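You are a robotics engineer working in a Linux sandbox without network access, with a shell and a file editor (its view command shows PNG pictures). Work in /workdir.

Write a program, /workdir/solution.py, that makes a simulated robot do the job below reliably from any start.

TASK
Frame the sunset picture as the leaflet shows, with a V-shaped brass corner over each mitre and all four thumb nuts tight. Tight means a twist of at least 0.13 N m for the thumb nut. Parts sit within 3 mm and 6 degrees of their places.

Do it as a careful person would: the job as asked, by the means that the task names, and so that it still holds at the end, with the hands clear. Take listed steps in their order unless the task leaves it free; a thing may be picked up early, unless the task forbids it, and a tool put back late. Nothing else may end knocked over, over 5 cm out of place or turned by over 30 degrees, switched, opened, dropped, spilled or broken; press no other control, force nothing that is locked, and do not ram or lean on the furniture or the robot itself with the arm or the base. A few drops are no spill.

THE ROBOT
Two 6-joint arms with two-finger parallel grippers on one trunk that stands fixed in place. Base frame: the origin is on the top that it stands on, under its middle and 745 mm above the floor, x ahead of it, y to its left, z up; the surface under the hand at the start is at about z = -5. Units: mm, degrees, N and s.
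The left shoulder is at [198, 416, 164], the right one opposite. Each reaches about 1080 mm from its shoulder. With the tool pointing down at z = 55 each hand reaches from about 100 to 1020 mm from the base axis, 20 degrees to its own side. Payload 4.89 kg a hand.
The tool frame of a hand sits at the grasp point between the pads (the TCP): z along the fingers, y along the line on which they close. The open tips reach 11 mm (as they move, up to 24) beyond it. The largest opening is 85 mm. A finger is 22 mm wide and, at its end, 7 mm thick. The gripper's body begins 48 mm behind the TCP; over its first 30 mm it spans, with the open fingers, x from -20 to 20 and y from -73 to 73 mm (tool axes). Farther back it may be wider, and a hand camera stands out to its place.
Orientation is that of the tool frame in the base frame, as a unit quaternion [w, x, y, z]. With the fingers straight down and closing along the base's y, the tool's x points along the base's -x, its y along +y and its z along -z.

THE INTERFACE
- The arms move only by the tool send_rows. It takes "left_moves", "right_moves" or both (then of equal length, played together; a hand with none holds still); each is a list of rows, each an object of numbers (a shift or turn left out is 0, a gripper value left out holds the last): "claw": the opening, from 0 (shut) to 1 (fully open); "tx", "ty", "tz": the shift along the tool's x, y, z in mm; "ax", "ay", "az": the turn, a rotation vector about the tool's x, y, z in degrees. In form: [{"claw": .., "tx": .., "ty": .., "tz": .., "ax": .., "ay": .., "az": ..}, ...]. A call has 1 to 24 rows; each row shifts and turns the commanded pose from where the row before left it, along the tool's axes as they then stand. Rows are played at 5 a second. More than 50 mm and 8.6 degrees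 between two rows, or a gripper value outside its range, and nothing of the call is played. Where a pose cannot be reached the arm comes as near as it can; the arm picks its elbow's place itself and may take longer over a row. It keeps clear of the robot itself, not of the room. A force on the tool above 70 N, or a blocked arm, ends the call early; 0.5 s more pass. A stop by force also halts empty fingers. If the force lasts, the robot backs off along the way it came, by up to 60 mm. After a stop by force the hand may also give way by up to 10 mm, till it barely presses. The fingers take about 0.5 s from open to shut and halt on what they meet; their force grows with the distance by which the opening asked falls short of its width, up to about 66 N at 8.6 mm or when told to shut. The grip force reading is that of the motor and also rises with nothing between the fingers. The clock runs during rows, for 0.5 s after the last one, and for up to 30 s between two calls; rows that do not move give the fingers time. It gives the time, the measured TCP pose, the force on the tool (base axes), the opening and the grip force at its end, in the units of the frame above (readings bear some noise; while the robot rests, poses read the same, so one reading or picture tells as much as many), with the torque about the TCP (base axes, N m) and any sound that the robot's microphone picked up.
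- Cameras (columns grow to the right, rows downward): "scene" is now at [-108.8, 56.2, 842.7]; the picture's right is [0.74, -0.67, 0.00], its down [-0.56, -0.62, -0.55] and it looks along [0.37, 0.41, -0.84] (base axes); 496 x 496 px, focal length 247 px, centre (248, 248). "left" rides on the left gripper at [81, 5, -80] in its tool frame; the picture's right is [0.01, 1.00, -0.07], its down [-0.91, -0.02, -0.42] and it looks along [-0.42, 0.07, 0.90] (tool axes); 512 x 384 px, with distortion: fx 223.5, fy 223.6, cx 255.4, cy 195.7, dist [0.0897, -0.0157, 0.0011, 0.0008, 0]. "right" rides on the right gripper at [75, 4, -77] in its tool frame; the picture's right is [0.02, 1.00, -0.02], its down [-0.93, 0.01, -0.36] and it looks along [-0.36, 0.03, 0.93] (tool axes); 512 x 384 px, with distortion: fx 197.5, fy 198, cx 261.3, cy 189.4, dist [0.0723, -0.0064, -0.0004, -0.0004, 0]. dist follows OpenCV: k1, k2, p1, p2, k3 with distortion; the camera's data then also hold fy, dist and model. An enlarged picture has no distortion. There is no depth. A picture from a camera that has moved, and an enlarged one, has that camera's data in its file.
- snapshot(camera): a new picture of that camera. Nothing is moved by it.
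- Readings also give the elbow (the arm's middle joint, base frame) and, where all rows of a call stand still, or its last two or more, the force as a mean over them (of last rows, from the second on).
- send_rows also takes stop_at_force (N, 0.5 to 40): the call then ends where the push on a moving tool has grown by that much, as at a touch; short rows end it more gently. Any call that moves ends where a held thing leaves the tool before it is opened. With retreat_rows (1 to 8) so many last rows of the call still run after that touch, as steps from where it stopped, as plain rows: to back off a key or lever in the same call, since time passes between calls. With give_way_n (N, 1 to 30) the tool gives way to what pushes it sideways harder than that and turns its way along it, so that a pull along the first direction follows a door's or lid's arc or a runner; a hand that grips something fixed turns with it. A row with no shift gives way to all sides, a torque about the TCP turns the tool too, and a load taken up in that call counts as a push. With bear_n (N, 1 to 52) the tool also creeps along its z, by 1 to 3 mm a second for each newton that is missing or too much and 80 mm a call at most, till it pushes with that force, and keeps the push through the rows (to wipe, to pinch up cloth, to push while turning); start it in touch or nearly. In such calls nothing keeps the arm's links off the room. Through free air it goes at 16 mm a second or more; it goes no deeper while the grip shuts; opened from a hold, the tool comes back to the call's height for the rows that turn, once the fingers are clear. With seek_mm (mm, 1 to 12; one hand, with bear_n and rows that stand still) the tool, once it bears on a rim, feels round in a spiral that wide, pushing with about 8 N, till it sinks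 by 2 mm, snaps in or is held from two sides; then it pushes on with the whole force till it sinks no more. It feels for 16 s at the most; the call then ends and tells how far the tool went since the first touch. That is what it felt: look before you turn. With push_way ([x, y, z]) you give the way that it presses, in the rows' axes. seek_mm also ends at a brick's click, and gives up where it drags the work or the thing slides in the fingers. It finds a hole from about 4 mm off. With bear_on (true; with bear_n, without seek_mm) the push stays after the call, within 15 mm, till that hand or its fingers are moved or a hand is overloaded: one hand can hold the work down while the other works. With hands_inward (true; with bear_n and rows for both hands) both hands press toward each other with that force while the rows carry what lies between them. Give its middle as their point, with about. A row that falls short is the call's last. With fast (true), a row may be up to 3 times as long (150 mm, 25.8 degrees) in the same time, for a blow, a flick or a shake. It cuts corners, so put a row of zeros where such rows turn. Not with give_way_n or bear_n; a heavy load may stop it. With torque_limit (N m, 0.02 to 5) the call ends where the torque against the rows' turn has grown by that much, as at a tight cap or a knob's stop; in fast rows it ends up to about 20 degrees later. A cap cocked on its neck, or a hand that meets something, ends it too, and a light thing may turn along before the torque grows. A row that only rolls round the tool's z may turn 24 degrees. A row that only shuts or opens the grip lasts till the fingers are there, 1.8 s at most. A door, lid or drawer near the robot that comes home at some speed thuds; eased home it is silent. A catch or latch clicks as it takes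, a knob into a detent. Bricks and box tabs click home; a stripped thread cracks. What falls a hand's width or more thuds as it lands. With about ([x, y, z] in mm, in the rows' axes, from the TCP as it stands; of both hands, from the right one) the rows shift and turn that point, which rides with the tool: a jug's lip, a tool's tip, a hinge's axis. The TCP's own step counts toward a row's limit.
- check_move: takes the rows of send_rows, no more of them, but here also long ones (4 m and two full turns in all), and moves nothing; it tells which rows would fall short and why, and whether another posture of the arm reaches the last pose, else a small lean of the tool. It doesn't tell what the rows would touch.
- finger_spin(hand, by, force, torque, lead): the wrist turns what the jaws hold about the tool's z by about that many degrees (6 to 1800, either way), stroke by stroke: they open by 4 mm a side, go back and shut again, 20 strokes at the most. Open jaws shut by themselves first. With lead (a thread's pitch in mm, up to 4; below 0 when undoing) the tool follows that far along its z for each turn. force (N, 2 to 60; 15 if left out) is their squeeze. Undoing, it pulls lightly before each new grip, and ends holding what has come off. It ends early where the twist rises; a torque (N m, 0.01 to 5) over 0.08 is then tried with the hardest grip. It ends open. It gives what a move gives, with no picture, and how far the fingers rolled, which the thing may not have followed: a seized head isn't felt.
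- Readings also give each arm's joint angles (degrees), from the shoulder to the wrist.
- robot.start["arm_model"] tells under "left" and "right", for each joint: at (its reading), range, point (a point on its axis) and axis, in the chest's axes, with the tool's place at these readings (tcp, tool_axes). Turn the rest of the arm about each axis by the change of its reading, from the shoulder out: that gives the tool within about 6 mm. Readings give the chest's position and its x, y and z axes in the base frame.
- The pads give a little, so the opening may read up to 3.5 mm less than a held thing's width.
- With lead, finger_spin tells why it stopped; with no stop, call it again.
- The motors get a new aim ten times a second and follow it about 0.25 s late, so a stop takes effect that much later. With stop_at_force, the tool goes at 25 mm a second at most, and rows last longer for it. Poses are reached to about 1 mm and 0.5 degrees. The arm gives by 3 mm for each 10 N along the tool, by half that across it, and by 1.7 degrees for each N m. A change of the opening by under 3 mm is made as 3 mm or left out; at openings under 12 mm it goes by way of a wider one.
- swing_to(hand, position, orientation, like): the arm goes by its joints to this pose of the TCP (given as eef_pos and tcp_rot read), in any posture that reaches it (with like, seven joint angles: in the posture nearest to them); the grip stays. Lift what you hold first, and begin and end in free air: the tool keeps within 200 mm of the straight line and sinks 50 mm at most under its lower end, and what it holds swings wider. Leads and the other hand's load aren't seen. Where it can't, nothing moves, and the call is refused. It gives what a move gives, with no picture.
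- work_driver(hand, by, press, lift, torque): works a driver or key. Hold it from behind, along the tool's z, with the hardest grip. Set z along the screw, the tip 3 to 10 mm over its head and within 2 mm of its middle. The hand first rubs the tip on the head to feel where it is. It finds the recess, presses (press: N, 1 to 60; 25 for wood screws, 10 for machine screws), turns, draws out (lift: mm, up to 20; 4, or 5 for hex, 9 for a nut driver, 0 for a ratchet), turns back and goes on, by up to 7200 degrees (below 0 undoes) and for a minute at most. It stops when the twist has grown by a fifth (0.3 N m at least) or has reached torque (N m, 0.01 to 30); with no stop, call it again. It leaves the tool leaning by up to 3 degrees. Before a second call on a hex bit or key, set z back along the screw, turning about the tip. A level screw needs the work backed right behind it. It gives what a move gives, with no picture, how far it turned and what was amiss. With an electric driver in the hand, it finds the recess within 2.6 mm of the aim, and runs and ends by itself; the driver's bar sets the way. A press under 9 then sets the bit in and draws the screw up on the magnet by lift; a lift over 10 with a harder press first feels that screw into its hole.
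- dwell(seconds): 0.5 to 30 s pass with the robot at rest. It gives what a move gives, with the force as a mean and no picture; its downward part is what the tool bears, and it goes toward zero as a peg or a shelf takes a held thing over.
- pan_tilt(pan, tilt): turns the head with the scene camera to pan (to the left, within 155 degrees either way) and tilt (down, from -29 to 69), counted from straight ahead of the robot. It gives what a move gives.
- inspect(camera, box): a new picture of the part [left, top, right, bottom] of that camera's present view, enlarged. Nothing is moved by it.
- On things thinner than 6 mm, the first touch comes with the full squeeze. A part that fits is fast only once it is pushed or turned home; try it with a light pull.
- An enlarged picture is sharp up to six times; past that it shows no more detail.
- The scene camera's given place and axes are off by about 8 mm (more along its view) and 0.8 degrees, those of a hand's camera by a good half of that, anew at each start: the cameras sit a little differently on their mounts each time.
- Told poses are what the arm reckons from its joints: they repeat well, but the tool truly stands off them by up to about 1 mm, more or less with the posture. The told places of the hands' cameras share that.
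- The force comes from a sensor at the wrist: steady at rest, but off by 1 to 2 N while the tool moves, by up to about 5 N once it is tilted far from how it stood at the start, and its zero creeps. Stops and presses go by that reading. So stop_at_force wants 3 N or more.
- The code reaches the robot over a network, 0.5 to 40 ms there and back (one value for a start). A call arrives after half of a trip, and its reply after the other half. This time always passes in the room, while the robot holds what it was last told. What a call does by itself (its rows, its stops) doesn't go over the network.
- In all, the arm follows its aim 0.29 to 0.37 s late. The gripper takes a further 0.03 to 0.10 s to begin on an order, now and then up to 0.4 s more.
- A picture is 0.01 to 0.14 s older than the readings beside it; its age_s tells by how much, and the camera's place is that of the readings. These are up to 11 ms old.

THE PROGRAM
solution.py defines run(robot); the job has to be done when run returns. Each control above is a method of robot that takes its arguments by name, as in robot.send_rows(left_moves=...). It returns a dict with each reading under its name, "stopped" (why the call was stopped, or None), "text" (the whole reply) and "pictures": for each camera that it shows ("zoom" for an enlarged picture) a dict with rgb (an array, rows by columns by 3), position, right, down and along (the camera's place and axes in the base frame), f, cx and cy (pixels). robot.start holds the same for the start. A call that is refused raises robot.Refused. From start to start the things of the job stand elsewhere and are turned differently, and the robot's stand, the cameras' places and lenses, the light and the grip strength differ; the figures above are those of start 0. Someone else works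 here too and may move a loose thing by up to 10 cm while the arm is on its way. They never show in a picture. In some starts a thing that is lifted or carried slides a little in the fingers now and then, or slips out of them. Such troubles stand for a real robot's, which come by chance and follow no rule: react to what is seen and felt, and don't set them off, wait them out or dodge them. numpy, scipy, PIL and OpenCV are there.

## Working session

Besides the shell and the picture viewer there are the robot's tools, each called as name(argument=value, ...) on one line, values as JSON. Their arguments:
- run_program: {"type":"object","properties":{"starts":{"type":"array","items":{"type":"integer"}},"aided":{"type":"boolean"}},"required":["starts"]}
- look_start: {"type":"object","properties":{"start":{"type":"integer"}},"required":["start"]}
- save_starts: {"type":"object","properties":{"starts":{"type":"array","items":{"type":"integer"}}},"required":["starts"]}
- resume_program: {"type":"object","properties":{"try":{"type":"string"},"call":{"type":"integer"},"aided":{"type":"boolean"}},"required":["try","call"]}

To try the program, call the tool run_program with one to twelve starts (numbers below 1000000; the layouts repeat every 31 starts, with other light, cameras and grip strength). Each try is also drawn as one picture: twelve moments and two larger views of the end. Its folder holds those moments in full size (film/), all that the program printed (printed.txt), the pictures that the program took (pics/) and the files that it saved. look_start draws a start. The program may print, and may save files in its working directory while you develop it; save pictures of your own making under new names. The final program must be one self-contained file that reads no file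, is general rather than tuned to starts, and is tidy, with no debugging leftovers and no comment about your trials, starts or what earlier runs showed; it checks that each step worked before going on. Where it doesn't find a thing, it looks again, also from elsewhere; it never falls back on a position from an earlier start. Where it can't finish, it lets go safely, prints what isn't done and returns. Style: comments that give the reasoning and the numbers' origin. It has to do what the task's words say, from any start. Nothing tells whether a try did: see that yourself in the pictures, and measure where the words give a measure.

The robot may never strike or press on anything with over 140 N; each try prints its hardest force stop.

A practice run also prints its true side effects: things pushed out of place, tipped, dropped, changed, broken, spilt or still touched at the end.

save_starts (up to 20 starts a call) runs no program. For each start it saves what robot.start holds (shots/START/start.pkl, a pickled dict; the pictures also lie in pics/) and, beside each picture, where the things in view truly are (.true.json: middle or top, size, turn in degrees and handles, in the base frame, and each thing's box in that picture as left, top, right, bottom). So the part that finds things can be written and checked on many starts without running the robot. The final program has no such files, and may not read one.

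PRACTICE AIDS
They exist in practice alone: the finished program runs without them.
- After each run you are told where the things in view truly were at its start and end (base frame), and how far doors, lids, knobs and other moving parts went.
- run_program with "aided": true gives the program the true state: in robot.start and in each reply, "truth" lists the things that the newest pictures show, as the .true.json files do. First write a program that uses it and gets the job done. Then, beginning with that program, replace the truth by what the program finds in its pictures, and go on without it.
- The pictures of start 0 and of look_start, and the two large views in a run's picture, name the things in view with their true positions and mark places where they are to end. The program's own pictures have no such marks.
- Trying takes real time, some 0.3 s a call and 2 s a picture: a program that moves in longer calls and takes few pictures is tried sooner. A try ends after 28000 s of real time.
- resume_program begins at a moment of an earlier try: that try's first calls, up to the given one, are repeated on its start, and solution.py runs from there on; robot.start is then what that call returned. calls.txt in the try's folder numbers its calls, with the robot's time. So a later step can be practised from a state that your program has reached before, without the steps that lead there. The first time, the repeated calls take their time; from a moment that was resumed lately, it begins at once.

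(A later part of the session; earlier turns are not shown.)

```bash
cd /workdir && cat src/h_sheets.py
```

```text
# ---------------------------------------------------------------------------------------------------------------------
# Taking up, pressing home and letting go

BULGE = 105.0  # an arm's base overhangs what lies closer to its axis than this, so that has to be drawn out first


def nearest_spoke(cell, points):
    """The shortest of the level ways from a base's axis to one of these points."""
    spokes = [(point - arm.chain.base)[:2] for point in points for arm in (cell.left, cell.right)]
    return min(spokes, key=np.linalg.norm)


def drawn_back(tool, height):
    """The tool drawn back along its axis till it is so much higher. A leaning hand thus gets in under an overhang."""
    return tool @ shift(z=height / tool[2, 2])


def take_up(cell, arm, part, width, pose, spare=2.5):
    """Shuts the fingers on a part at this pose and lifts it. The pads give by up to 3.5 mm; empty ones shut to 1 mm."""
    def holds():
        return max(1.2, width - 3.5) < arm.opening < width + spare

    arm.grip(0)
    log('grip', part.kind, arm.opening, width)
    if not holds():
        if part.kind == 'corner' and 2 < arm.opening < 6:  # they have stood it on edge, so they lay it over again
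            arm.grip(13)
            arm.lower(shift(z=22) @ arm.aim @ shift(y=25), force=5)
        raise Trouble(f'the fingers missed the {part.kind}')
    arm.held, arm.hold, arm.source = part, inverse(pose) @ arm.aim, pose
    cell.parts.remove(part)
    spoke = nearest_spoke(cell, apply(arm.aim, np.r_[arm.load, [[-17, 0, 24], [17, 0, 24]]]))  # the tips, with a margin
    if np.linalg.norm(spoke) < BULGE:
        arm.rise(7)
        arm.line(shift(*BULGE * unit(spoke) - spoke, 3) @ arm.aim, 6)
    arm.rise(40)
    if np.linalg.norm(arm.force) > 25:
        raise Trouble(f'the {part.kind} is stuck')
    if not holds():
        raise Trouble(f'the {part.kind} slipped from the fingers')


def ease_home(arm, height, force):
    """Wiggles in growing circles until the tool gets under this height."""
    for radius in (0.4, 1.2, 2.2, 3.2):
        arm.rub([apply(turn('z', angle), [radius, 0, 0]) for angle in range(0, 720, 60)] + [(0, 0)], force)
        log('wiggle', radius, arm.pose[2, 3] - height + 1.8, arm.force)
        if arm.pose[2, 3] < height:
            break


def note_seated(cell, part, seat):
    part.seat, part.pose = seat, cell.panel.pose @ seat
    cell.parts.append(part)


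def fingertips(cell, places, yaws=(0, 90, 180, 270)):
    """An arm, and its shut tool's poses with the tips' lowest edge at these places; no poses if they are out of reach.
    The tool takes the nearest of the turns that leaves the arm room, and leans from or toward the base if need be."""
    options = itertools.product((0, 15, -15, 30, -30), cell.arms)
    for lean, arm in sorted(options, key=lambda option: abs(option[0]) + 20 * (option[1] is not cell.working)):
        heading = turn('z', cell.heading(arm, places[0][:3, 3]))
        tilt, runs = heading @ turn('y', lean) @ inverse(heading), []
        for yaw in yaws:
            tool = tilt @ lying(0, 0, tip_reach(0), yaw_of(places[0]) + yaw) @ DOWN
            lowest = np.clip(-8 * tool[2, :2], -1, 1) * TIPS
            runs.append([shift(*place[:3, 3]) @ tool @ shift(*-lowest) for place in places])
        for tools in sorted(runs, key=lambda tools: apart(tools[0], arm.aim)[1]):
            if cell.ease(arm, [*tools, shift(z=50) @ tools[0]]) > 3:
                cell.change_to(arm)
                return arm, tools
    return cell.working, []


def feel(cell, place):
    """How much higher than this place the shut fingers touch something; not a number if it is out of reach."""
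    arm, tools = fingertips(cell, [place])
    if not tools:
        return np.nan
    cell.travel(arm, shift(z=38) @ tools[0], opening=0)
    arm.lower(shift(z=-6) @ tools[0], force=3)
    height = arm.pose[2, 3] - tools[0][2, 3]
    log('touch', height, round(tilt_of(tools[0])))
    arm.rise(40)
    return height


def feels_wrong(cell, place):
    """Whether the fingers touch more than 2 mm off this height, twice: the sensor's noise can end a touch early."""
    return all(abs(feel(cell, place)) > 2 for _ in range(2))


def lies_flat(cell, part, places):
    """Feels at these places whether a sheet lies flat between the pins."""
    tops = [part.pose @ shift(*place, THICKNESS[part.kind] * part.scale) for place in places]
    part.done = not any(feels_wrong(cell, top) for top in tops)
    return part.done


def let_go(cell, arm):
    """Puts what the hand still holds back where it was taken, or else straight down, and lifts the hand clear.
    What has slipped out is noted as lying under the hand, to be looked for from there."""
    arm.play([arm.aim] * 2)
    part = arm.held
    if part and arm.reading('grip_force') > 5 and arm.opening > 1.2:
        try:
            cell.travel(arm, shift(z=42) @ arm.source @ arm.hold)
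        except (NoWay, Blocked):
            print('There is no way back, so the part is set down here.')
        arm.lower(cell.raised(arm, shift(z=-500) @ arm.aim, -3))
    elif part:
        cell.astray.add(part.kind)
    if part:
        centre = apply(arm.pose, arm.load.mean(0))
        arm.held, part.pose = None, arm.source
        if part.kind not in THICKNESS:
            part.pose = lying(*part.pose[:3, 3], yaw_of(arm.pose @ inverse(arm.hold)))
        if part.kind not in UPRIGHT:
            part.pose = shift(*(centre - part.centre)[:2]) @ part.pose
        elif np.linalg.norm((centre - cell.slot)[:2]) > 60:  # any nearer, it may be back in its slot
            part.pose = lying(*centre[:2], cell.table, 0)
        cell.parts.insert(0, part)
    if arm.lowered:
        arm.grip(min(85, arm.opening + 10))
        arm.rise(50)


# ---------------------------------------------------------------------------------------------------------------------
# Picture and pane. They stand upright and can only be held by their top edge, but the gripper is too thick to lay them
# flat. So the foot is set down against the far pins, and the sheet is let down leaning on the lower finger.

SLANT = 55.0  # degrees from the level; the wrist then stays well over the table
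BITE = 18.0  # of the fingers over the top edge
OVERHANG = 58.0  # of the sheet's end toward the camera, which stands 75 to 81 out and so sees the foot's corner


def edge_grip(part, end, overhang=OVERHANG):
    """The tool's pose on a sheet's top (+y) edge, near its +x or -x end."""
    a, b = np.array(SHEET) * part.scale
    thickness = THICKNESS[part.kind] * part.scale
    return (shift(end * (a - overhang), b - BITE + tip_reach(thickness), thickness / 2)
            @ turn('x', 90) @ turn('z', 90 - 90 * end))


def turned_over(part):
    return part.pose @ shift(z=THICKNESS[part.kind] * part.scale) @ turn('y', 180)


def tipped(part, place, angle, gap):
    """A sheet's pose when it is tipped up about its -y edge, that edge being `gap` short of its place."""
    b = SHEET[1] * part.scale
    return place @ shift(y=gap - b) @ turn('x', angle) @ shift(y=b)


def shows_print(cell, picture, part):
    """Above zero if the sunset faces the camera: the warmth scatters by 0.25 or more over it, by 0.05 over its back."""
    inside = ground_grid(part.pose, np.arange(-70, 71, 5.0), np.arange(-45, 46, 5.0))
    values, seen = sample(picture, tones_of(cell, picture), inside)
    return seen.mean() * (values[seen, 1].std() - 0.13) if seen.any() else 0


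def look_at_picture(cell, arm):
    """Finds the upright picture anew from either side, and which side is printed."""
    if not cell.loose('picture'):
        take_stock(cell, survey(cell))
    part = cell.loose('picture')[0]
    top, yaw, pictures = apply(part.pose, [0, SHEET[1], 0]), yaw_of(part.pose), []
    for side in (-1, 1):
        yaws = sorted(yaw + np.array([0, 180]), key=lambda each: -np.cos(np.radians(each - yaw_of(arm.aim @ DOWN))))
        pictures += cell.view(arm, top + side * 85 * part.pose[:3, 2], 210,
                              directions_of([*yaws, yaw + 90 * side, yaw - 90 * side], (10, -10, 30, -30)))
    found = picture_candidates(cell, pictures, top)
    if not found or found[0][0] < 0.3 * trust(cell, 'picture', found[0][1]):
        raise cell.forget(part, 'is not where it seemed to be')
    log('picture', P(found[0][1]), found[0][0])
    note_picture(cell, refine_upright(cell, pictures, found[0][1]))
    log('refined', P(cell.loose('picture')[0].pose))
    part, printed, wood = cell.loose('picture')[0], 0, 0
    rack_top = part.pose @ shift(y=(RACK[2] - SLOT_FLOOR - SHEET[1]) * cell.scale) @ turn('x', 90)
    for picture in pictures:
        aside = apply(inverse(part.pose), picture.place)[2]
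        printed += aside * shows_print(cell, picture, part)
        beside = ground_grid(rack_top, np.arange(-35, 36, 5.0), np.sign(aside) * np.arange(29, 56, 2.0))
        values, seen = sample(picture, likeness(tones_of(cell, picture), TONES['pine'][0]), beside)
        wood += np.sign(aside) * np.mean(seen * (values - 0.4))  # the rack goes on only toward its second slot
    log('printed', printed, 'wood', wood)
    if abs(wood) > 0.3:
        cell.parts.remove(cell.loose('pane')[int(wood < 0)])
    if printed < 0:
        part.pose = turned_over(part)
    return part


def look_at_pane(cell):
    """The pane is found by the rack, which shows through it: it stands in the slot in which the picture did not."""
    s = cell.scale
    pictures = cell.view(cell.left, np.r_[cell.slot[:2], cell.table], 360)
    found = []
    for mark, pose in candidates(cell, pictures, 'rack', cell.slot):
        along, across, _ = np.abs(apply(inverse(pose), cell.slot))
        if along < 60 and abs(across - SLOT_GAP / 2 * s) < 8 + cell.attempt:  # or else its side was taken for its top
            found.append((mark, pose))
    if not found or found[0][0] < 0.08:
        raise Trouble('the rack is not in sight')
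    log('rack', P(found[0][1]), found[0][0])
    middle = found[0][1] @ shift(0, THICKNESS['pane'] / 2 * s, (SLOT_FLOOR + SHEET[1]) * s)
    slots = [middle @ shift(y=side * SLOT_GAP / 2 * s) @ turn('x', 90) for side in (-1, 1)]
    part = Part('pane', max(slots, key=lambda pose: np.linalg.norm(pose[:3, 3] - cell.slot)), s)
    cell.parts = [other for other in cell.parts if other.kind != 'pane'] + [part]
    cell.choose_parking()
    return part


def tipping_way(part, place, bar):
    """A carried sheet's poses from upright to its slant. Upright, its foot is over the near or the far bar of the
    mount, or over the bare panel beside that, so that it shows against a plain ground."""
    inside = BAR['mount'] / (2 if part.kind == 'pane' else 1)
    first = (SHEET[1] + bar * (SHEET[1] - inside) + THICKNESS[part.kind] / 2) * part.scale
    return [shift(z=45) @ tipped(part, place, angle, gap) for angle, gap in np.linspace((90, first), (SLANT, 28), 7)]


def plan_sheet(cell, part, holds):
    """One of the ways to hold a sheet, the way round in which to lay it, and the bar over which to bring it. A hold is
    its ease and cost, the arm, where it is taken, the end, and the tool's offset there."""
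    plans = []
    for hold, seat, bar in itertools.product(holds, seats_of(part.kind, part.scale)[0], (-1, 1)):
        taking, cost, arm, _, end, offset = hold[:6]
        grip, place = edge_grip(part, end) @ offset, cell.panel.pose @ seat
        laying = [each @ grip for each in (*tipping_way(part, place, bar)[::2], tipped(part, place, SLANT, 3))]
        near_edge = apply(place, [0, SHEET[1] * part.scale, 0])
        laying.append(shift(*near_edge - apply(laying[-1], [0, 0, 24])) @ laying[-1])
        laying = [shift(*-35 * end * place[:3, 0]) @ laying[0], *laying, laying[-1] @ shift(z=-50)]
        eases = taking, cell.ease(arm, laying) if taking > 0 else 0
        if min(eases) > 0:
            plans.append((min(*eases, 15) + 0.01 * sum(eases) - cost - bar, hold[2:], seat, bar))
    log('plans', [(round(plan[0]), plan[1][2], plan[1][4:], plan[3]) for plan in best_first(plans)[:3]], len(plans))
    if not plans:
        raise Trouble(f'the {part.kind} cannot be brought to the panel')
    return best_first(plans)[cell.attempt // 2 % len(plans)][1:]


def take_from_rack(cell, arm, kind):
    """A lean toward the sheet's end keeps the shoulder off a rack close by, or brings a far one within reach. If that
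    is not enough, the tool also leans across the sheet, which swings into line with the pads as it leaves the slot.
    Till then their twist draws the hand 2 mm toward the base, which could jam the sheet, so it aims that far beyond."""
    part = look_at_picture(cell, arm) if kind == 'picture' else look_at_pane(cell)
    thickness, sides, holds = THICKNESS[kind] * part.scale, [part.pose] + [turned_over(part)] * (kind == 'pane'), []
    hinge = shift(0, SHEET[1] * part.scale - BITE / 2, thickness / 2)
    for pose, end, lean in itertools.product(sides, (1, -1), (0, 15, 25)):
        side = np.sign(apply(inverse(pose), arm.chain.base)[2])
        for across in range(0, 33, 2):
            held = pose @ shift(z=-side * min(across / 4, 2)) @ hinge @ turn('x', side * across) @ inverse(hinge)
            tool = held @ edge_grip(part, end) @ turn('y', -lean)
            ease = cell.ease(arm, [tool @ shift(z=-BITE - 25)])
            if ease > 0 and arm.chain.solve(shift(z=20) @ tool) is not None:
                cost = lean ** 2 / 40 + 1.5 * across  # at the greatest lean the camera may not see the sheet's foot
                holds.append((ease, cost, arm, held, end, turn('y', -lean), across))
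                break
    (_, held, end, offset, across), seat, bar = plan_sheet(cell, part, holds)
    log('lean', round(tilt_of(offset)), across)
    tool = held @ edge_grip(part, end) @ offset
    cell.travel(arm, tool @ shift(z=-BITE - 25), opening=30)
    if arm.lower(tool, force=5, step=5):
        raise Trouble(f'the fingers met something over the {kind}')
    take_up(cell, arm, part, thickness, held, 2.5 + across / 2)
    if across:  # any higher, the arm would be stretched out
        arm.line(arm.aim @ shift(z=-30), 10)
    return end, offset, seat, bar


def foot_depth(part):
    """From the TCP to the foot of a held sheet."""
    return tip_reach(THICKNESS[part.kind]) - BITE + 2 * SHEET[1] * part.scale


def foot_corner(picture, tool, part):
    """How far from the tool's axis the held sheet's foot ends. The camera sees the sheet edge-on, as a wedge whose tip
    is this corner. If the sheet reaches on under the camera, it shows as an endless band instead."""
    xs, ys = OVERHANG + np.arange(-30, 24, 0.25), np.arange(-4, 4.1, 0.25)
    pixels = picture.project(ground_grid(tool @ shift(z=foot_depth(part)), xs, ys))[0]
    strips = cv2.blur(picture.colours(pixels), (1, 9))[4:-4]
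    slope = 4 * np.linalg.norm(gaussian_filter1d(strips, 2, axis=1, order=1), axis=2).max(0)  # grey levels a mm
    log('band', np.ptp(strips[:, -16:].mean(1), axis=0).max())
    for within in (xs > OVERHANG - 12, xs > 0):  # nearer the hand, its shadow may cross the wedge
        least = max(7, 0.75 * slope[within].max())  # the grain reaches 5
        peaks = np.flatnonzero(within & (slope == maximum_filter(slope, 9)) & (slope > least))
        log('peaks', xs[peaks], slope[peaks], np.median(slope), slope.max())
        if len(peaks):
            return xs[peaks[-1]]
    return xs[-1] if np.ptp(strips[:, -16:].mean(1), axis=0).max() > 8 else OVERHANG


def finger_under(part, place, tool, opening, angle, gap, bite):
    """This slanted tool, shifted so that a tipped sheet's top edge rests on its lower pad, `bite` from the tip."""
    pose = inverse(place) @ tool
    edge = apply(tipped(part, np.eye(4), angle, gap), [0, SHEET[1] * part.scale, 0])
    way, normal = unit(pose[:3, 2] * [0, 1, 1]), pose[:3, 1] * np.sign(pose[2, 1])
    pose[1:3, 3] = (edge + (bite - tip_reach(opening)) * way + opening / 2 * normal)[1:]
    return place @ pose


def let_down(cell, arm, seat):
    """Opens the fingers and lowers the leaning sheet on the lower one, which then draws out from under it. If a corner
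    catches between a pin and a stud, the upper finger meets the sheet; it is then taken up again, and this is False."""
    part, place, start = arm.held, cell.panel.pose @ seat, arm.aim
    length, thickness = 2 * SHEET[1] * part.scale, THICKNESS[part.kind] * part.scale
    opening = 38.0  # the upper finger then clears the sheet when it lies flat
    tool_at = functools.partial(finger_under, part, place, start, opening)
    arm.held = None
    note_seated(cell, part, seat)
    arm.play([start] * 3, opening)
    first = SLANT - np.degrees((opening - thickness) / 2 / length)
    # On the way down the finger pushes the foot up to the far pins; the near edge passes the pins' tips at 10 degrees.
    steps = [*np.linspace((first, thickness, BITE - 2), (22, thickness, 12), 7)[1:], (22, 0, 12), (22, -3, 12),
             (21, -3, 12), (18, -2, 11), (15, -1, 10), (13, 0, 9), (11, 0, 8), (9, 0, 7), (7, 0, 6)]
    if arm.play([tool_at(*step) for step in steps], stop_at_force=15):
        log('caught')
        part.seat = None
        arm.lower(start, force=15)
        take_up(cell, arm, part, thickness, arm.aim @ inverse(arm.hold), 4.5)
        return False
    arm.lower(tool_at(2, 0, 5), force=3)
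    arm.play([shift(*(out * place[:3, 1] + [0, 0, 1])) @ arm.aim for out in range(0, 11, 2)])
    arm.line(arm.aim @ shift(z=-50))
    return True


def show_foot(cell, arm, end, offset, seat, bar):
    """Brings the held sheet upright over the panel, measures that, and returns the overhang of the sheet's foot."""
    part, s = arm.held, cell.scale
    for _ in range(3):
        cell.travel(arm, tipping_way(part, cell.panel.pose @ seat, bar)[0] @ shift(x=-35 * end) @ arm.hold)
        picture = cell.look(arm)
        if measure_panel(cell, [picture], cell.panel.pose, (4, 2.5, 1.5)):
            corner = apply(arm.pose @ inverse(arm.hold), [end * SHEET[0] * s, -SHEET[1] * s, 0])
            return foot_corner(cell.enlarge(arm, picture, corner, 25), arm.pose @ inverse(offset), part)
        find_panel_again(cell, arm)
    raise Trouble('the back panel cannot be measured')


def stand_on_panel(cell, arm, seat, bar):
    """Lowers the held sheet onto its foot at a slant. Returns how much sooner than expected that touches."""
    part, place = arm.held, cell.panel.pose @ seat
    standing = tipped(part, place, SLANT, THICKNESS[part.kind] * part.scale * np.sin(np.radians(SLANT)) + 1)
    arm.play([pose @ arm.hold for pose in tipping_way(part, place, bar)[1:]])
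    arm.settle(standing @ shift(y=45) @ arm.hold)
    arm.lower(standing @ shift(y=-12) @ arm.hold, force=3)
    log('foot short', (inverse(standing) @ arm.pose @ inverse(arm.hold))[1, 3])
    return (inverse(standing) @ arm.pose @ inverse(arm.hold))[1, 3]


def square_up(cell, arm, end, offset, seat, bar, nearer):
    """Stands the held sheet upright on the panel, with its ends between pin and stud. It settles on its foot between
    the opened fingers and is then taken anew, so much nearer to its end. Returns the tool's new offset."""
    part, place = arm.held, cell.panel.pose @ seat
    gap = SHEET[1] + bar * (SHEET[1] - BAR['spacer']) + THICKNESS[part.kind] / 2
    tool = tipped(part, place, 90, gap * cell.scale) @ edge_grip(part, end, OVERHANG + nearer)
    arm.line(shift(z=55) @ tool @ offset, 15)
    arm.lower(shift(z=-12) @ tool @ offset, force=3)
    early = max(0, (arm.pose - tool @ offset)[2, 3])
    # If it has swung, it stands on its far corner and would drop out of open fingers, so it is pressed down about that.
    arm.lower(shift(*early * (0.8 * end * place[:3, 0] - [0, 0, 1])) @ arm.aim, force=15)
    log('square', early, (arm.pose - tool @ offset)[2, 3], arm.force, nearer)
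    offset = shift(z=-offset[2, 3]) @ offset
    arm.grip(13)
    arm.hold = edge_grip(part, end) @ offset
    arm.lower(shift(*nearer * end * place[:2, 0], (tool - arm.aim)[2, 3]) @ arm.aim, force=8)
    arm.grip(0)
    if arm.opening < 1.2:
        raise Slipped(f'the {part.kind} slipped from the fingers')
    arm.rise(45)
    return offset


def set_sheet_in(cell, arm, end, offset, seat, bar):
    """Lays the held sheet between the pins. It is squared up and taken anew if its end is out of sight, if it catches
    on the way down, or if its foot touches early or late: it has then slid or swung unseen."""
    part = arm.held
    for squared, tolerance in enumerate((3.5, 5.5, 5.5, np.inf, np.inf)):
        overhang = show_foot(cell, arm, end, offset, seat, bar)
        hidden = overhang > OVERHANG + 21 and squared < 3
        if not hidden:
            # The sheet was taken to within a few mm. A foot that is farther off has swung there, mostly outward.
            swing = 0 if squared else overhang - np.clip(overhang, OVERHANG - 4, OVERHANG + 1)
            swung = turn('y', -np.degrees(swing / foot_depth(part)))
            arm.hold = edge_grip(part, end, overhang - swing) @ swung @ offset
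            if abs(stand_on_panel(cell, arm, seat, bar)) < tolerance and let_down(cell, arm, seat):
                return
            arm.line(tipped(part, cell.panel.pose @ seat, SLANT, 4) @ shift(y=55) @ arm.hold, 10)
        offset = square_up(cell, arm, end, offset, seat, bar, 20 * hidden)
    raise Trouble(f'the {part.kind} does not go in between the pins')


def nudge_in(cell, part, length):
    """A sheet that is a few mm off rides on the pins with one edge, which is then 16 mm or more up. So it is drawn
    toward its low side, where the other pins stop it just as it drops in. False if no such slope is felt."""
    top = part.pose @ shift(z=THICKNESS[part.kind] * part.scale)
    ways = np.array([(1, 0), (0, 1), (-1, 0), (0, -1)])
    heights = np.array([feel(cell, top @ shift(*way * SHEET / 2)) for way in ways])
    log('nudge', heights)
    cell.pane_rides = part.kind == 'pane' and np.any(heights > 2)
    rise = top[:3, :2] @ (heights @ ways)
    arm, tools = fingertips(cell, [top])
    if not (tools and heights.min() > -2 and np.linalg.norm(rise) > 3):
        return False
    cell.travel(arm, shift(z=38) @ tools[0], opening=0)
    arm.lower(tools[0], force=3)
    arm.rub([-share * length * unit(rise) for share in (0, 0, *np.linspace(0, 1, 12))], force=5)
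    log('rubbed', arm.pose[2, 3] - tools[0][2, 3], arm.force)
    arm.rise(45)
    return True


def lay_sheet(cell, kind):
    if not cell.seated(kind):
        cell.change_to(cell.left)  # the rack stands at the kit's left end
        in_rack = cell.attempt < 2 and all(part.stands for part in cell.loose(kind))
        fallen = None if in_rack else find_fallen_sheet(cell, kind)
        if not cell.seated(kind):
            plan = scoop_up(cell, fallen) if fallen else take_from_rack(cell, cell.left, kind)
            set_sheet_in(cell, cell.working, *plan)
    cell.choose_parking()
    part, nudges = cell.seated(kind)[0], 0
    try:
        while not lies_flat(cell, part, [(0, 30), (0, -30)]):
            nudges += 1
            if nudges > 3 or not nudge_in(cell, part, 8 * nudges):
                raise cell.unseat(part, 'does not lie flat on the panel')
    except Blocked as stop:
        raise cell.unseat(part, 'seems to stand in the way') from stop
```

```bash
cd /workdir && cat src/e_cell.py
```

```text
# ---------------------------------------------------------------------------------------------------------------------
# The cell: what is known of the room, and moves through it. One arm works at a time while the other waits aside.

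POLE = [((0, 0, z), 55) for z in (0, 40)] + [((-0.17 * z, 0, z), 40) for z in range(80, 880, 40)]  # the head's stand
PARKED = (330.0, 430.0)  # a waiting hand's distance from its base, and its height
CARRY = 68.0  # over the table; clears the finished frame, which is 53 mm high
RACK_ZONE = ((-340, 400, 0), (-90, 620, 175))  # from the leaflet's foot: avoided until the upright sheets are found
WAYS = [*itertools.product((CARRY, 130, 200, 300), ((0, 2000), (340, 2000)), (True, False)),
        *itertools.product((100, 200, 300, 400), ((340, 600), (340, 480), (300, 300)), (False,))]


class Cell:
    def __init__(self, robot):
        self.robot = robot
        self.readings = dict(robot.start)
        self.left, self.right = Arm(self, 'left'), Arm(self, 'right')
        self.working = self.left
        self.table = -5.0  # as told, until it is measured
        self.scale = 1.0
        self.parts = []
        self.panel = None
        self.slot = None  # where the picture stood in the rack
        self.leaflet = None  # the pose of the middle of its foot, x toward the wall
        self.leaflet_half = 260.0  # half its width, with room for error until it is measured
        self.carry = 230.0  # the least height of a way; it clears the upright sheets until these are found
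        self.surveys = 0
        self.attempt = 0  # at the present step; a new attempt looks from another side
        self.mistaken = []  # (kind, place) of what proved not to be there
        self.astray = set()  # the kinds of which a part has fallen or is missing: it may lie anywhere and anyhow
        self.lost = {}  # where a picture or pane that has fallen was last known to be
        self.pane_rides = False  # whether the pane was last felt to ride on the pins
        self.spot = None  # the clear place on the mat to which a stray part was last brought

    def call(self, name, **arguments):
        try:
            reply = getattr(self.robot, name)(**arguments)
        except self.robot.Refused as refusal:
            raise Trouble(f'{name} was refused: {refusal}') from refusal
        self.readings.update(reply)
        return reply

    @property
    def arms(self):
        """Those that can work, the one that is at work first."""
        return [arm for arm in (self.working, self.other(self.working)) if arm.calibrated]

    def handiest(self, point):
        """The arm for which a point is nearest to the middle of its reach."""
        return min(self.arms or [self.left], key=lambda arm: abs(np.linalg.norm(point - arm.chain.base) - 450))

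    def other(self, arm):
        return self.right if arm is self.left else self.left

    def loose(self, *kinds):
        return [part for part in self.parts if part.seat is None and part.kind in kinds]

    def seated(self, *kinds):
        return [part for part in self.parts if part.seat is not None and part.kind in kinds]

    def free_seats(self, kind):
        taken = [part.seat[:2, 3] for part in self.seated(kind)]
        return [turns for turns in seats_of(kind, self.scale)
                if not any(np.linalg.norm(turns[0][:2, 3] - place) < 20 for place in taken)]

    def set_panel(self, pose):
        self.panel.pose = pose
        for part in self.seated(*ORDER):
            part.pose = pose @ part.seat

    def unseat(self, part, reason):
        """The part will be looked for from its seat on, before any other."""
        self.parts.remove(part)
        self.parts.insert(0, part)
        part.seat = None
        self.astray.add(part.kind)
        return Trouble(f'the {part.kind} {reason}')

    def forget(self, part, reason):
        self.parts.remove(part)
        self.mistaken.append((part.kind, part.pose[:2, 3]))
        return Trouble(f'the {part.kind} {reason}')

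    # Clearance

    def leaflet_distance(self, points):
        if self.leaflet is None:
            return np.full(len(points), 999.0)
        x, y, z = np.moveaxis(apply(inverse(self.leaflet), points), -1, 0)
        slope = np.radians(LEAFLET_SLOPE)
        wedge = np.maximum.reduce([np.cos(slope) * z - np.sin(slope) * x, np.abs(y) - self.leaflet_half, z - 285])
        return np.minimum(wedge, 185 - x)  # the wall is just behind its top

    def room_distance(self, points):
        """How far points are from the leaflet, the wall behind it, the head's stand and the sheets in the rack."""
        centres, radii = (np.array(column) for column in zip(*POLE))
        distance = np.min(np.linalg.norm(points[:, None] - centres, axis=2) - radii, axis=1)
        distance = np.minimum(distance, self.leaflet_distance(points))
        if self.leaflet is not None and self.slot is None:
            distance = np.minimum(distance, box_distance(apply(inverse(self.leaflet), points), *RACK_ZONE))
        for part in self.loose(*UPRIGHT):  # thickened, so that no way passes through between two of its steps
            distance = np.minimum(distance, part.distance(points) - 15) if part.stands else distance
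        return distance

    def room_clearance(self, arm, joints):
        """The rack may stand close to the base, which turns on the spot and so needs no margin."""
        return np.min((self.room_distance(arm.chain.spheres(joints)) - arm.chain.radii)[arm.chain.swings])

    def clearance(self, arm, joints, load=NOTHING, parked=False):
        """The least room that the arm, and what it holds, has to the room and to the other arm (once it is parked)."""
        centres, radii, link = arm.chain.spheres(joints), arm.chain.radii, arm.chain.link
        other = self.other(arm)
        theirs = other.chain.spheres(other.parking if parked else other.joints)
        points = apply(arm.chain.forward(joints), np.r_[load, [[0, 0, 15]]])
        least = np.where(link < 5, 50, 0.7 * radii)  # check_move has the arms meet at these gaps; 50 is safe for all

        def gap(a, a_radii, b, b_radii):
            return np.min(np.linalg.norm(a[:, None] - b, axis=2) - np.reshape(a_radii, (-1, 1)) - b_radii)

        safe, bare = (gap(centres, radii + margin, theirs, other.chain.radii) for margin in (50, least))
        return min(self.room_clearance(arm, joints), np.min(self.room_distance(points)) + 10, max(safe, bare / 4),
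                   np.min((centres[:, 2] - radii)[(link > 0) & (link < 5)]) - self.table - 55,
                   gap(centres[link == 5], radii[link == 5], centres[link < 2], radii[link < 2]),
                   gap(points, 12, centres[link < 3], radii[link < 3]), gap(points, 0, theirs, other.chain.radii),
                   *(4 * np.abs(joints - stop).max() - 12 for stop in arm.barred))

    def ease(self, arm, poses, load=NOTHING):
        """How comfortable a run of poses is: its least clearance in mm or slack in thirds of a degree; 30 is plenty."""
        joints, least = arm.chain.solve(poses[0]), 30.0
        for pose in poses:
            joints = None if joints is None else arm.chain.follow(pose, joints)
            if joints is None:
                return -99.0
            least = min(least, self.clearance(arm, joints, load, parked=True), 3 * arm.chain.slack(joints))
        return least

    # Ways

    def raised(self, arm, pose, height):
        """The pose, lifted if need be till the fingers and what they hold are this high over the table."""
        lowest = apply(pose, np.r_[arm.load, [[0, 0, 24]]])[:, 2].min()
        return shift(z=max(0, self.table + height - lowest)) @ pose

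    def way(self, arm, goal, height, straight, radii):
        """Joint angles along a way: up to `height`, to within `radii` of the arm's base, across in a straight line or
        by the joints, and likewise down to the goal. None where the arm cannot follow."""
        chain = arm.chain
        path, tops, ends = [chain.follow(arm.aim, arm.joints)], [], []
        for pose in (arm.aim, goal):  # far out, the arm gains the last of that height while it draws in
            rising = [self.raised(arm, pose, each) for each in np.linspace(height, self.carry, 6)]
            spoke = (pose[:3, 3] - chain.base)[:2]
            tops.append(next((top for top in rising if chain.solve(top) is not None), rising[-1]))
            ends.append(shift(*unit(spoke) * np.clip(np.linalg.norm(spoke), *radii) - spoke) @ rising[0])

        def extend(a, b):
            distance, angle = apart(a, b)
            count = int(max(distance / 40, angle / 8)) + 1
            for i in range(count if distance + angle > 0.5 else 0):
                if path[-1] is not None:
                    path.append(chain.follow(between(a, b, (i + 1) / count), path[-1]))

        extend(arm.aim, tops[0])
        extend(tops[0], ends[0])
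        if straight:
            extend(*ends)
        else:
            first, last = path[-1], chain.solve(goal)
            last = chain.follow(ends[1], last)
            if first is None or last is None:
                return None
            poses = [chain.forward(first + share * (last - first)) for share in np.linspace(0, 1, 9)]
            length, angle = np.sum([apart(a, b) for a, b in zip(poses, poses[1:])], axis=0)
            count = int(max(length / 42, angle / 7.8)) + 1
            for share in np.arange(1, count + 1) / count:  # the joints' way may sag: keep it up
                joints = first + share * (last - first)
                path.append(chain.follow(self.raised(arm, chain.forward(joints), height), joints))
        extend(ends[1], tops[1])
        extend(tops[1], goal)
        return None if any(joints is None or chain.slack(joints) < -3 for joints in path[1:]) else path

    def travel(self, arm, goal, opening=None):
        """Takes the lowest way to the goal that keeps 20 mm clear of everything and 35 mm clear of the leaflet, which a
        touch can knock over; or as clear as its ends are."""
        last = arm.chain.solve(goal)
        if last is None:
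            raise NoWay(f'the {arm.name} arm does not reach {goal[:3, 3].round()}')
        half = (arm.opening if opening is None else opening) / 2 + 7
        load = np.r_[arm.load, [[0, -half, 15], [0, half, 15]]]

        def gaps(joints):
            to_leaflet = min(np.min(self.leaflet_distance(arm.chain.spheres(joints)) - arm.chain.radii),
                             np.min(self.leaflet_distance(apply(arm.chain.forward(joints), load))))
            return np.array([self.clearance(arm, joints, load), to_leaflet])

        wanted, ways = np.min([(20, 35), gaps(arm.joints) - 2, gaps(last) - 2], axis=0), []
        for height, radii, straight in WAYS:
            path = self.way(arm, goal, max(height, self.carry), straight, radii)
            if path is None:
                continue
            steps = [a + share * (b - a) for a, b in zip(path, path[1:]) for share in (1 / 3, 2 / 3, 1)]
            least = np.min([wanted, *map(gaps, steps)], axis=0)
            if np.all(least >= np.min([2 * wanted, wanted, (3, 8)], axis=0)):
                ways.append((np.sum((least - wanted) * [1, 0.3]), [*map(arm.chain.forward, path[1:-1]), goal]))
            if np.all(least >= wanted):
                break
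        if not ways:
            raise NoWay(f'the {arm.name} arm finds no clear way to {goal[:3, 3].round()}')
        poses = max(ways, key=lambda way: way[0])[1]
        if arm.held:  # start and stop gently with a part in the hand
            poses = [between(arm.aim, poses[0], 0.3), *poses[:-1], between(([arm.aim] + poses)[-2], goal, 0.7), goal]
        start = arm.aim
        try:
            arm.play(poses, opening)
            if np.linalg.norm(arm.force) > 15:
                raise Blocked(f'the {arm.name} hand has met something')
        except Blocked:  # back off along the way, or every new way would start in the same touch
            reached = np.argmin([sum(apart(arm.pose, pose)) for pose in poses])
            arm.play([start, *poses][reached::-1][:3])
            raise
        if max(apart(arm.aim, goal)) > 1:
            arm.line(goal)
        distance, angle = apart(arm.pose, goal)
        if distance > 6 or angle > 3:
            raise Trouble(f'the {arm.name} arm ended {distance:.0f} mm and {angle:.0f} degrees off its aim')

    def draw_in(self, arm):
        """Back toward its base and up, without any swing: the one move that is safe before the room is known."""
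        away = unit((arm.aim[:3, 3] - arm.chain.base)[:2])
        goal = lying(*(arm.chain.base[:2] + PARKED[0] * away), PARKED[1], yaw_of(arm.aim @ DOWN)) @ DOWN
        arm.line(arm.chain.forward(np.r_[arm.joints[0], arm.chain.solve(goal)[1:]]), 45, opening=85)
        arm.parking = arm.joints

    def choose_parking(self):
        """An arm waits drawn in, and swung outward as far as the wall and the sheets in the rack let it: 120 degrees
        take even its shoulder, which sticks out sideways, out of the other arm's way."""
        for arm, side in ((self.left, 1), (self.right, -1)):
            def is_free(joints):
                centres, radii = arm.chain.spheres(joints), arm.chain.radii
                return np.min(self.leaflet_distance(centres) - radii) > 110 and self.room_clearance(arm, joints) > 20

            sweep = [arm.chain.solve(lying(*arm.chain.base[:2], PARKED[1], side * swing) @ shift(x=PARKED[0]) @ DOWN)
                     for swing in range(-20, 125, 5)]
            free = itertools.takewhile(is_free, itertools.dropwhile(lambda joints: not is_free(joints), sweep))
            arm.parking = [arm.parking, *free][-1]

    def park(self, arm):
        if np.abs(arm.joints - arm.parking).max() > 3:
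            self.travel(arm, arm.chain.forward(arm.parking), opening=85)

    def change_to(self, arm):
        self.park(self.other(arm))
        self.working = arm

    def heading(self, arm, point):
        """The yaw at which the hand's camera is on the side of the arm's own base."""
        return np.degrees(np.arctan2(*(point - arm.chain.base)[1::-1]))

    # Pictures

    def arm_bodies(self, looking=None):
        """The arms, what they hold and the head's stand as small convex bodies, to mask them in pictures."""
        ball = unit(np.array([p for p in itertools.product((-1, 0, 1), repeat=3) if any(p)], float))[::2]
        spheres, grippers = POLE[:14], []
        for arm in (self.left, self.right):
            keep = arm.chain.link < (5 if arm is looking else 6)
            spheres += zip(arm.chain.spheres(arm.joints)[keep], arm.chain.radii[keep])
            grippers += gripper_bodies(arm.pose, arm.opening)
            if arm.held:
                grippers += Part(arm.held.kind, arm.pose @ inverse(arm.hold), self.scale).bodies()
        return [centre + 1.15 * radius * np.r_[ball, -ball] for centre, radius in spheres] + grippers

    def overview(self, point):
        """The head camera's picture toward a point."""
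        self.call('pan_tilt', pan=round(np.degrees(np.arctan2(point[1], point[0] + 150))), tilt=55)
        self.call('dwell', seconds=0.5)
        return Picture(self.call('snapshot', camera='scene')['pictures']['scene'], hidden=self.arm_bodies())

    def look(self, arm):
        arm.play([arm.aim])  # a picture is older than the readings, so the arm has to have stood a moment
        data = self.call('snapshot', camera=arm.name)['pictures'][arm.name]
        arm.note_mount(data)
        return Picture(data, arm.camera_error, gripper_bodies(arm.pose, arm.opening))

    def enlarge(self, arm, picture, points, margin):
        """An enlarged picture of where these points lie in one just taken, with a margin in mm round them."""
        points = np.reshape(points, (-1, 1, 3)) + box_corners((-margin, -margin, 0), (margin, margin, 0))
        pixels = np.clip(picture.project(points.reshape(-1, 3))[0], 0, picture.size - 1)
        low, high = pixels.min(0), pixels.max(0)
        half = np.clip(((high - low + 16) / picture.size).max(), 1 / 6, 1) * picture.size / 2  # sharp up to 6 times
        middle = np.clip((low + high) / 2, half, picture.size - half)
        box = np.r_[middle - half, middle + half].astype(int).tolist()
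        data = self.call('inspect', camera=arm.name, box=box)['pictures']['zoom']
        return Picture(data, arm.camera_error, picture.hidden)

    def in_sight(self, arm, tool, point):
        """False if an arm would stand between the hand's camera and the point."""
        ray = np.linspace((tool @ arm.mount)[:3, 3], point, 20)[:, None]
        other = self.other(arm)
        return all((np.linalg.norm(ray - chain.spheres(joints), axis=2) > chain.radii)[:, chain.link < 4].all()
                   for chain, joints in ((arm.chain, arm.chain.solve(tool)), (other.chain, other.joints)))

    def view(self, arm, point, height, directions=None):
        """A list with one picture of a point, taken this high over it from the first of the directions (yaw, lean) that
        leaves the arm room; empty if none does. The point shows 10 degrees over the middle, since the fingers take up
        the picture's lower part. At a lean of 15 degrees it is straight below the camera."""
        if arm is not self.working:
            self.change_to(arm)
        if directions is None:
            yaw = self.heading(arm, point) + 70 * self.attempt
            directions = directions_of(yaw + np.array([0, 180, -90, 90, -45, 45]), (12, -5, 28, -22, 45))
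        for room, (yaw, lean) in itertools.product((20, 4), directions):
            tool = turn('z', yaw) @ turn('y', lean) @ DOWN
            camera = tool @ arm.mount
            sight = camera[:3, :3] @ [0, -0.174, 0.985]
            pose = shift(*(point - camera[:3, 3] + sight * height / sight[2])) @ tool
            if self.ease(arm, [pose], arm.load) > room and self.in_sight(arm, pose, point):
                try:
                    self.travel(arm, pose, opening=None if arm.held else 85)
                except NoWay:
                    continue
                picture = self.look(arm)
                picture.hidden = self.arm_bodies(arm)
                return [picture]
        return []


def directions_of(yaws, leans):
    return [(yaw, lean) for lean in leans for yaw in yaws]
```

```bash
cd /workdir && cat src/b_arm.py
```

```text
# ---------------------------------------------------------------------------------------------------------------------
# The arms

LANDING = np.array([0.3, 0.3, 0.3, 0.1, 0.1, 0.1])  # the scatter of the pose read about the pose commanded
NOTHING = np.zeros((0, 3))
TIPS = (11.0, 7.0)  # half the size of the shut finger tips, along the tool's x and y


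def tip_reach(opening):
    """How far the finger tips reach beyond the TCP: they swing on 57 mm links, from 11 mm (open) to 24 mm (shut)."""
    return np.sqrt(57.15 ** 2 - (opening / 2 - 4.9) ** 2) - 32.7


class Chain:
    """An arm's kinematics from robot.start['arm_model'], and its links as rows of spheres."""

    def __init__(self, model, chest):
        used = [i for i, axis in enumerate(model['axis']) if np.any(axis)]
        self.used = used
        self.at = np.array(model['at'])[used]
        self.range = np.array(model['range'])[used]
        self.points = apply(chest, model['point'])[used]
        self.axes = unit(np.array(model['axis'])[used] @ chest[:3, :3].T)
        u, _, vt = np.linalg.svd(np.array(model['tool_axes']).T)
        self.tool = shift(*model['tcp'])
        self.tool[:3, :3] = u @ vt
        self.tool = chest @ self.tool
        self.base = self.points[0]
        self.roll_sign = np.sign(self.axes[5] @ self.tool[:3, 2])
        # The joint housings and tubes, with radii as the scene camera shows them.
        base, shoulder, elbow, wrist1, wrist2, flange = self.points
        side = unit(shoulder - base)
        wrist3 = flange - 100 * self.tool[:3, 2]
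        tubes = [(0, base - [0, 0, 100], base + [0, 0, 20], 66), (0, base, shoulder + 20 * side, 62),
                 (1, shoulder, elbow + 131 * side, 52), (2, elbow + 150 * side, elbow, 58), (2, elbow, wrist1, 42),
                 (3, wrist1 - 20 * side, wrist2, 42), (4, wrist2, wrist3, 42),
                 (5, wrist3 - 20 * self.tool[:3, 2], flange + 35 * self.tool[:3, 2], 42)]
        balls = [(link, a + share * (b - a), radius) for link, a, b, radius in tubes
                 for share in np.linspace(0, 1, 2 + int(np.linalg.norm(b - a) / radius))]
        # The knuckles (73 mm to either side) and the hand camera on its bracket.
        hand = [((0, y, z), 22) for y in (-50, -25, 0, 25, 50) for z in (-75, -50)]
        hand += [((x, y, z), 24) for x, z in ((55, -115), (84, -100)) for y in (-10, 15)]
        balls += [(5, apply(self.tool, point), radius) for point, radius in hand]
        self.link, self.centres, self.radii = (np.array(column) for column in zip(*balls))
        self.swings = np.linalg.norm((self.centres - base)[:, :2], axis=1) > 1

    def links(self, joints):
        poses, pose = [], np.eye(4)
        for point, axis, angle in zip(self.points, self.axes, np.radians(joints - self.at)):
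            step = np.eye(4)
            step[:3, :3] = cv2.Rodrigues(axis * angle)[0]
            step[:3, 3] = point - step[:3, :3] @ point
            pose = pose @ step
            poses.append(pose)
        return np.array(poses)

    def forward(self, joints):
        return self.links(joints)[-1] @ self.tool

    def spheres(self, joints):
        poses = self.links(joints)[self.link]
        return np.einsum('nij,nj->ni', poses[:, :3, :3], self.centres) + poses[:, :3, 3]

    def follow(self, pose, joints):
        """The joint angles for a pose, by damped Newton steps from nearby ones; None where it is out of reach."""
        joints = np.array(joints, float)
        for _ in range(30):
            links = self.links(joints)
            tool = links[-1] @ self.tool
            error = np.r_[pose[:3, 3] - tool[:3, 3], 200 * cv2.Rodrigues(pose[:3, :3] @ tool[:3, :3].T)[0].ravel()]
            if np.linalg.norm(error) < 0.02:
                return joints
            axes = np.einsum('nij,nj->ni', links[:, :3, :3], self.axes)
            points = np.einsum('nij,nj->ni', links[:, :3, :3], self.points) + links[:, :3, 3]
            jacobian = np.c_[np.cross(axes, tool[:3, 3] - points), 200 * axes].T
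            step = np.degrees(np.linalg.solve(jacobian.T @ jacobian + 10 * np.eye(6), jacobian.T @ error))
            joints += step * min(1, 25 / np.abs(step).max())
        return None

    def solve(self, pose):
        """The joint angles for a pose with the elbow up and the wrist over the tool, or None."""
        joints = np.array([0, 0, 100, 100, 90, 0.0])
        wrist = pose[:3, 3] - 242 * pose[:3, 2] - self.base
        here = self.forward(joints)[:3, 3] - self.base
        swing = np.degrees(np.arctan2(wrist[1], wrist[0]) - np.arctan2(here[1], here[0]))
        joints[0] = (swing * self.axes[0, 2] + 180) % 360 - 180
        joints[5] = self.roll_sign * yaw_of(inverse(self.forward(joints)) @ pose)
        joints = self.follow(pose, joints)
        if joints is None:
            return None
        joints[5] = (joints[5] + 180) % 360 - 180
        return joints if self.slack(joints) > 0 else None

    def slack(self, joints):
        """Degrees to the nearest joint limit, less a margin. A stretched elbow and a flat wrist count as limits, and
        so do the angles at which check_move has the arm meet itself: 159 at the elbow, -58 at the shoulder."""
        limits = np.minimum(joints - self.range[:, 0], self.range[:, 1] - joints).min() - 4
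        return min(limits, joints[2] - 25, 70 - abs(joints[4] - 90), 2 * (158 - joints[2]), joints[1] + 55)


class Arm:
    """One arm: its last readings, the pose last commanded (rows count from that one) and what it holds."""

    def __init__(self, cell, name):
        start = cell.robot.start
        chest = shift(*start['chest position'])
        chest[:3, :3] = np.array(start['chest axes']).T
        self.cell, self.name = cell, name
        self.chain = Chain(start['arm_model'][name], chest)
        self.aim, self.doubt = self.pose, np.diag(LANDING ** 2)
        self.parking = self.joints
        self.held = self.hold = self.source = None  # the part in the fingers, the tool's pose on it, and where it lay
        self.barred = []  # joint angles at which the robot would not let the arm go on
        self.lowered = False  # whether the fingers are down among things
        self.mounts = []  # the camera's told pose on the tool, once for each picture
        self.camera_error = np.zeros(6)
        self.calibrated = False
        self.note_mount(start['pictures'][name])

    def reading(self, what):
        return self.cell.readings[f'{self.name}_{what}']

    @property
    def pose(self):
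        w, x, y, z = self.reading('tcp_rot')
        pose = shift(*self.reading('eef_pos'))
        pose[:3, :3] = Rotation.from_quat([x, y, z, w]).as_matrix()
        return pose

    @property
    def joints(self):
        return np.array(self.reading('joint angles'))[self.chain.used]

    @property
    def force(self):
        return np.array(self.reading('force'))

    @property
    def torque(self):
        return np.array(self.reading('wrist_torque'))

    @property
    def opening(self):
        return self.reading('opening')

    @property
    def load(self):
        """Points on what the hand holds, in the tool frame."""
        return apply(inverse(self.hold), self.held.hull()) if self.held else NOTHING

    def note_mount(self, data):
        self.mounts.append(inverse(self.pose) @ told_pose(data))

    @property
    def mount(self):
        """The told pose of the camera on the tool. The mean evens out the rounding of the tool's quaternion."""
        first = self.mounts[0]
        return first @ motion(np.median([six_of(inverse(first) @ mount) for mount in self.mounts], axis=0))

    def rows(self, poses):
        """Rows from the commanded pose through these poses, and where they end. A step too long for a row is split.

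        Rows are rounded to 0.1 mm and degrees, so each one takes up what the rounding of the last has left over."""
        rows, here = [], self.aim
        for pose in poses:
            distance, angle = apart(here, pose)
            count, first = int(max(distance / 49, angle / 8.3)) + 1, here
            for i in range(1, count + 1):
                step = np.round(six_of(inverse(here) @ between(first, pose, i / count)), 1)
                rows.append(dict(zip(('tx', 'ty', 'tz', 'ax', 'ay', 'az'), step.tolist())))
                here = here @ motion(step)
        return rows, here

    def send(self, rows, **options):
        """Plays rows. True if the force or torque limit that was asked for ended them; any other stop is trouble."""
        reply = self.cell.call('send_rows', **{f'{self.name}_moves': rows}, **options)
        stopped = reply['stopped'] or ''
        if 'out of reach' in reply['text']:
            self.barred.append(self.joints)
            stopped = stopped or 'a pose is out of reach'
        if stopped:
            self.reset_aim()
        if stopped and 'asked' not in stopped:
            raise (Slipped if 'left the tool' in stopped else Blocked)(f'the {self.name} arm: {stopped}')
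        return bool(stopped)

    def play(self, poses, opening=None, **options):
        """Moves through the poses, one row each. True if a touch ended the move."""
        rows, end = self.rows(poses)
        path = sum(abs(row[key]) for row in rows for key in ('tx', 'ty', 'tz'))
        if opening is not None:
            rows[0]['claw'] = float(np.clip(opening / 85, 0, 1))
        if any(self.send(rows[i:i + 24], **options) for i in range(0, len(rows), 24)):
            return True
        back = inverse(end) @ self.aim
        self.aim = end
        # The commanded pose is never told, and 0.1 degrees of error in it grow to 1 mm over a long move. So a Kalman
        # filter corrects it from each landing in free air.
        carry = np.kron(np.eye(2), back[:3, :3])
        carry[:3, 3:] = np.radians(np.cross(back[:3, 3], back[:3, :3].T).T)
        self.doubt = carry @ self.doubt @ carry.T + np.diag(LANDING ** 2) / 25
        error = six_of(inverse(self.aim) @ self.pose)
        if path > 50 and not options and np.max(np.abs(error) / LANDING) > 8:  # a stop under load has thrown it off
            self.reset_aim()
        elif path > 2 and not options:
            gain = self.doubt @ np.linalg.inv(self.doubt + np.diag(LANDING ** 2))
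            self.aim, self.doubt = self.aim @ motion(gain @ error), self.doubt - gain @ self.doubt
        return False

    def reset_aim(self):
        """After a stop the robot counts from where the tool stands."""
        self.aim, self.doubt = self.pose, np.diag(LANDING ** 2)

    def line(self, goal, step=30.0, **options):
        """Moves straight to the goal in rows of this many mm."""
        distance, angle = apart(self.aim, goal)
        count = int(max(distance / step, angle / min(8, step))) + 1
        return self.play([between(self.aim, goal, (i + 1) / count) for i in range(count)], **options)

    def rise(self, height):
        """Straight up, gently at first."""
        self.play([shift(z=height * share) @ self.aim for share in (0.06, 0.18, 0.36, 0.64, 1)])
        self.lowered = False

    def lower(self, goal, force=4.0, step=3.0):
        """Moves straight to the goal unless something is touched; the tool then barely presses on that."""
        self.lowered = True
        return self.line(goal, step, stop_at_force=force)

    def grip(self, opening):
        self.play([self.aim], opening=opening)

    def settle(self, goal):
        """Goes to a pose in free air. The joints stick within 0.5 mm, so a poor landing is made anew from aside."""
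        self.line(goal)
        for attempt in range(3):
            if np.hypot(*(inverse(goal) @ self.pose)[:2, 3]) < 0.45 + 0.1 * attempt:
                break
            self.play([goal @ shift(2, 2 - 4 * (attempt % 2), -2), goal, goal])

    def roll(self, angle, advance=0.0, **options):
        """Advances along the tool, then turns the last joint to this angle in the 24 degree rows allowed for that."""
        degrees = angle - self.chain.roll_sign * self.joints[5]
        count = int(abs(degrees) / 23.9) + 1
        step = round(degrees / count, 1)
        self.aim = self.aim @ lying(0, 0, advance, step * count)
        return self.send([{'tz': advance}] + [{'az': step}] * count, **options)

    def rub(self, shifts, force):
        """Bears down with this force while it goes through level shifts from where it stands."""
        start = self.aim
        way = {'push_way': np.round(-start[2, :3], 3).tolist()} if tilt_of(start) > 5 else {}
        self.play([shift(*each) @ start for each in ((0, 0), *shifts, shifts[-1])], bear_n=force, **way)
        # The push stays on after the call, and the arm gives 0.3 mm for each newton of it.
        self.aim = shift(*shifts[-1][:2], self.pose[2, 3] - 0.3 * force - start[2, 3]) @ start
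        self.doubt[2, 2] += 1
```

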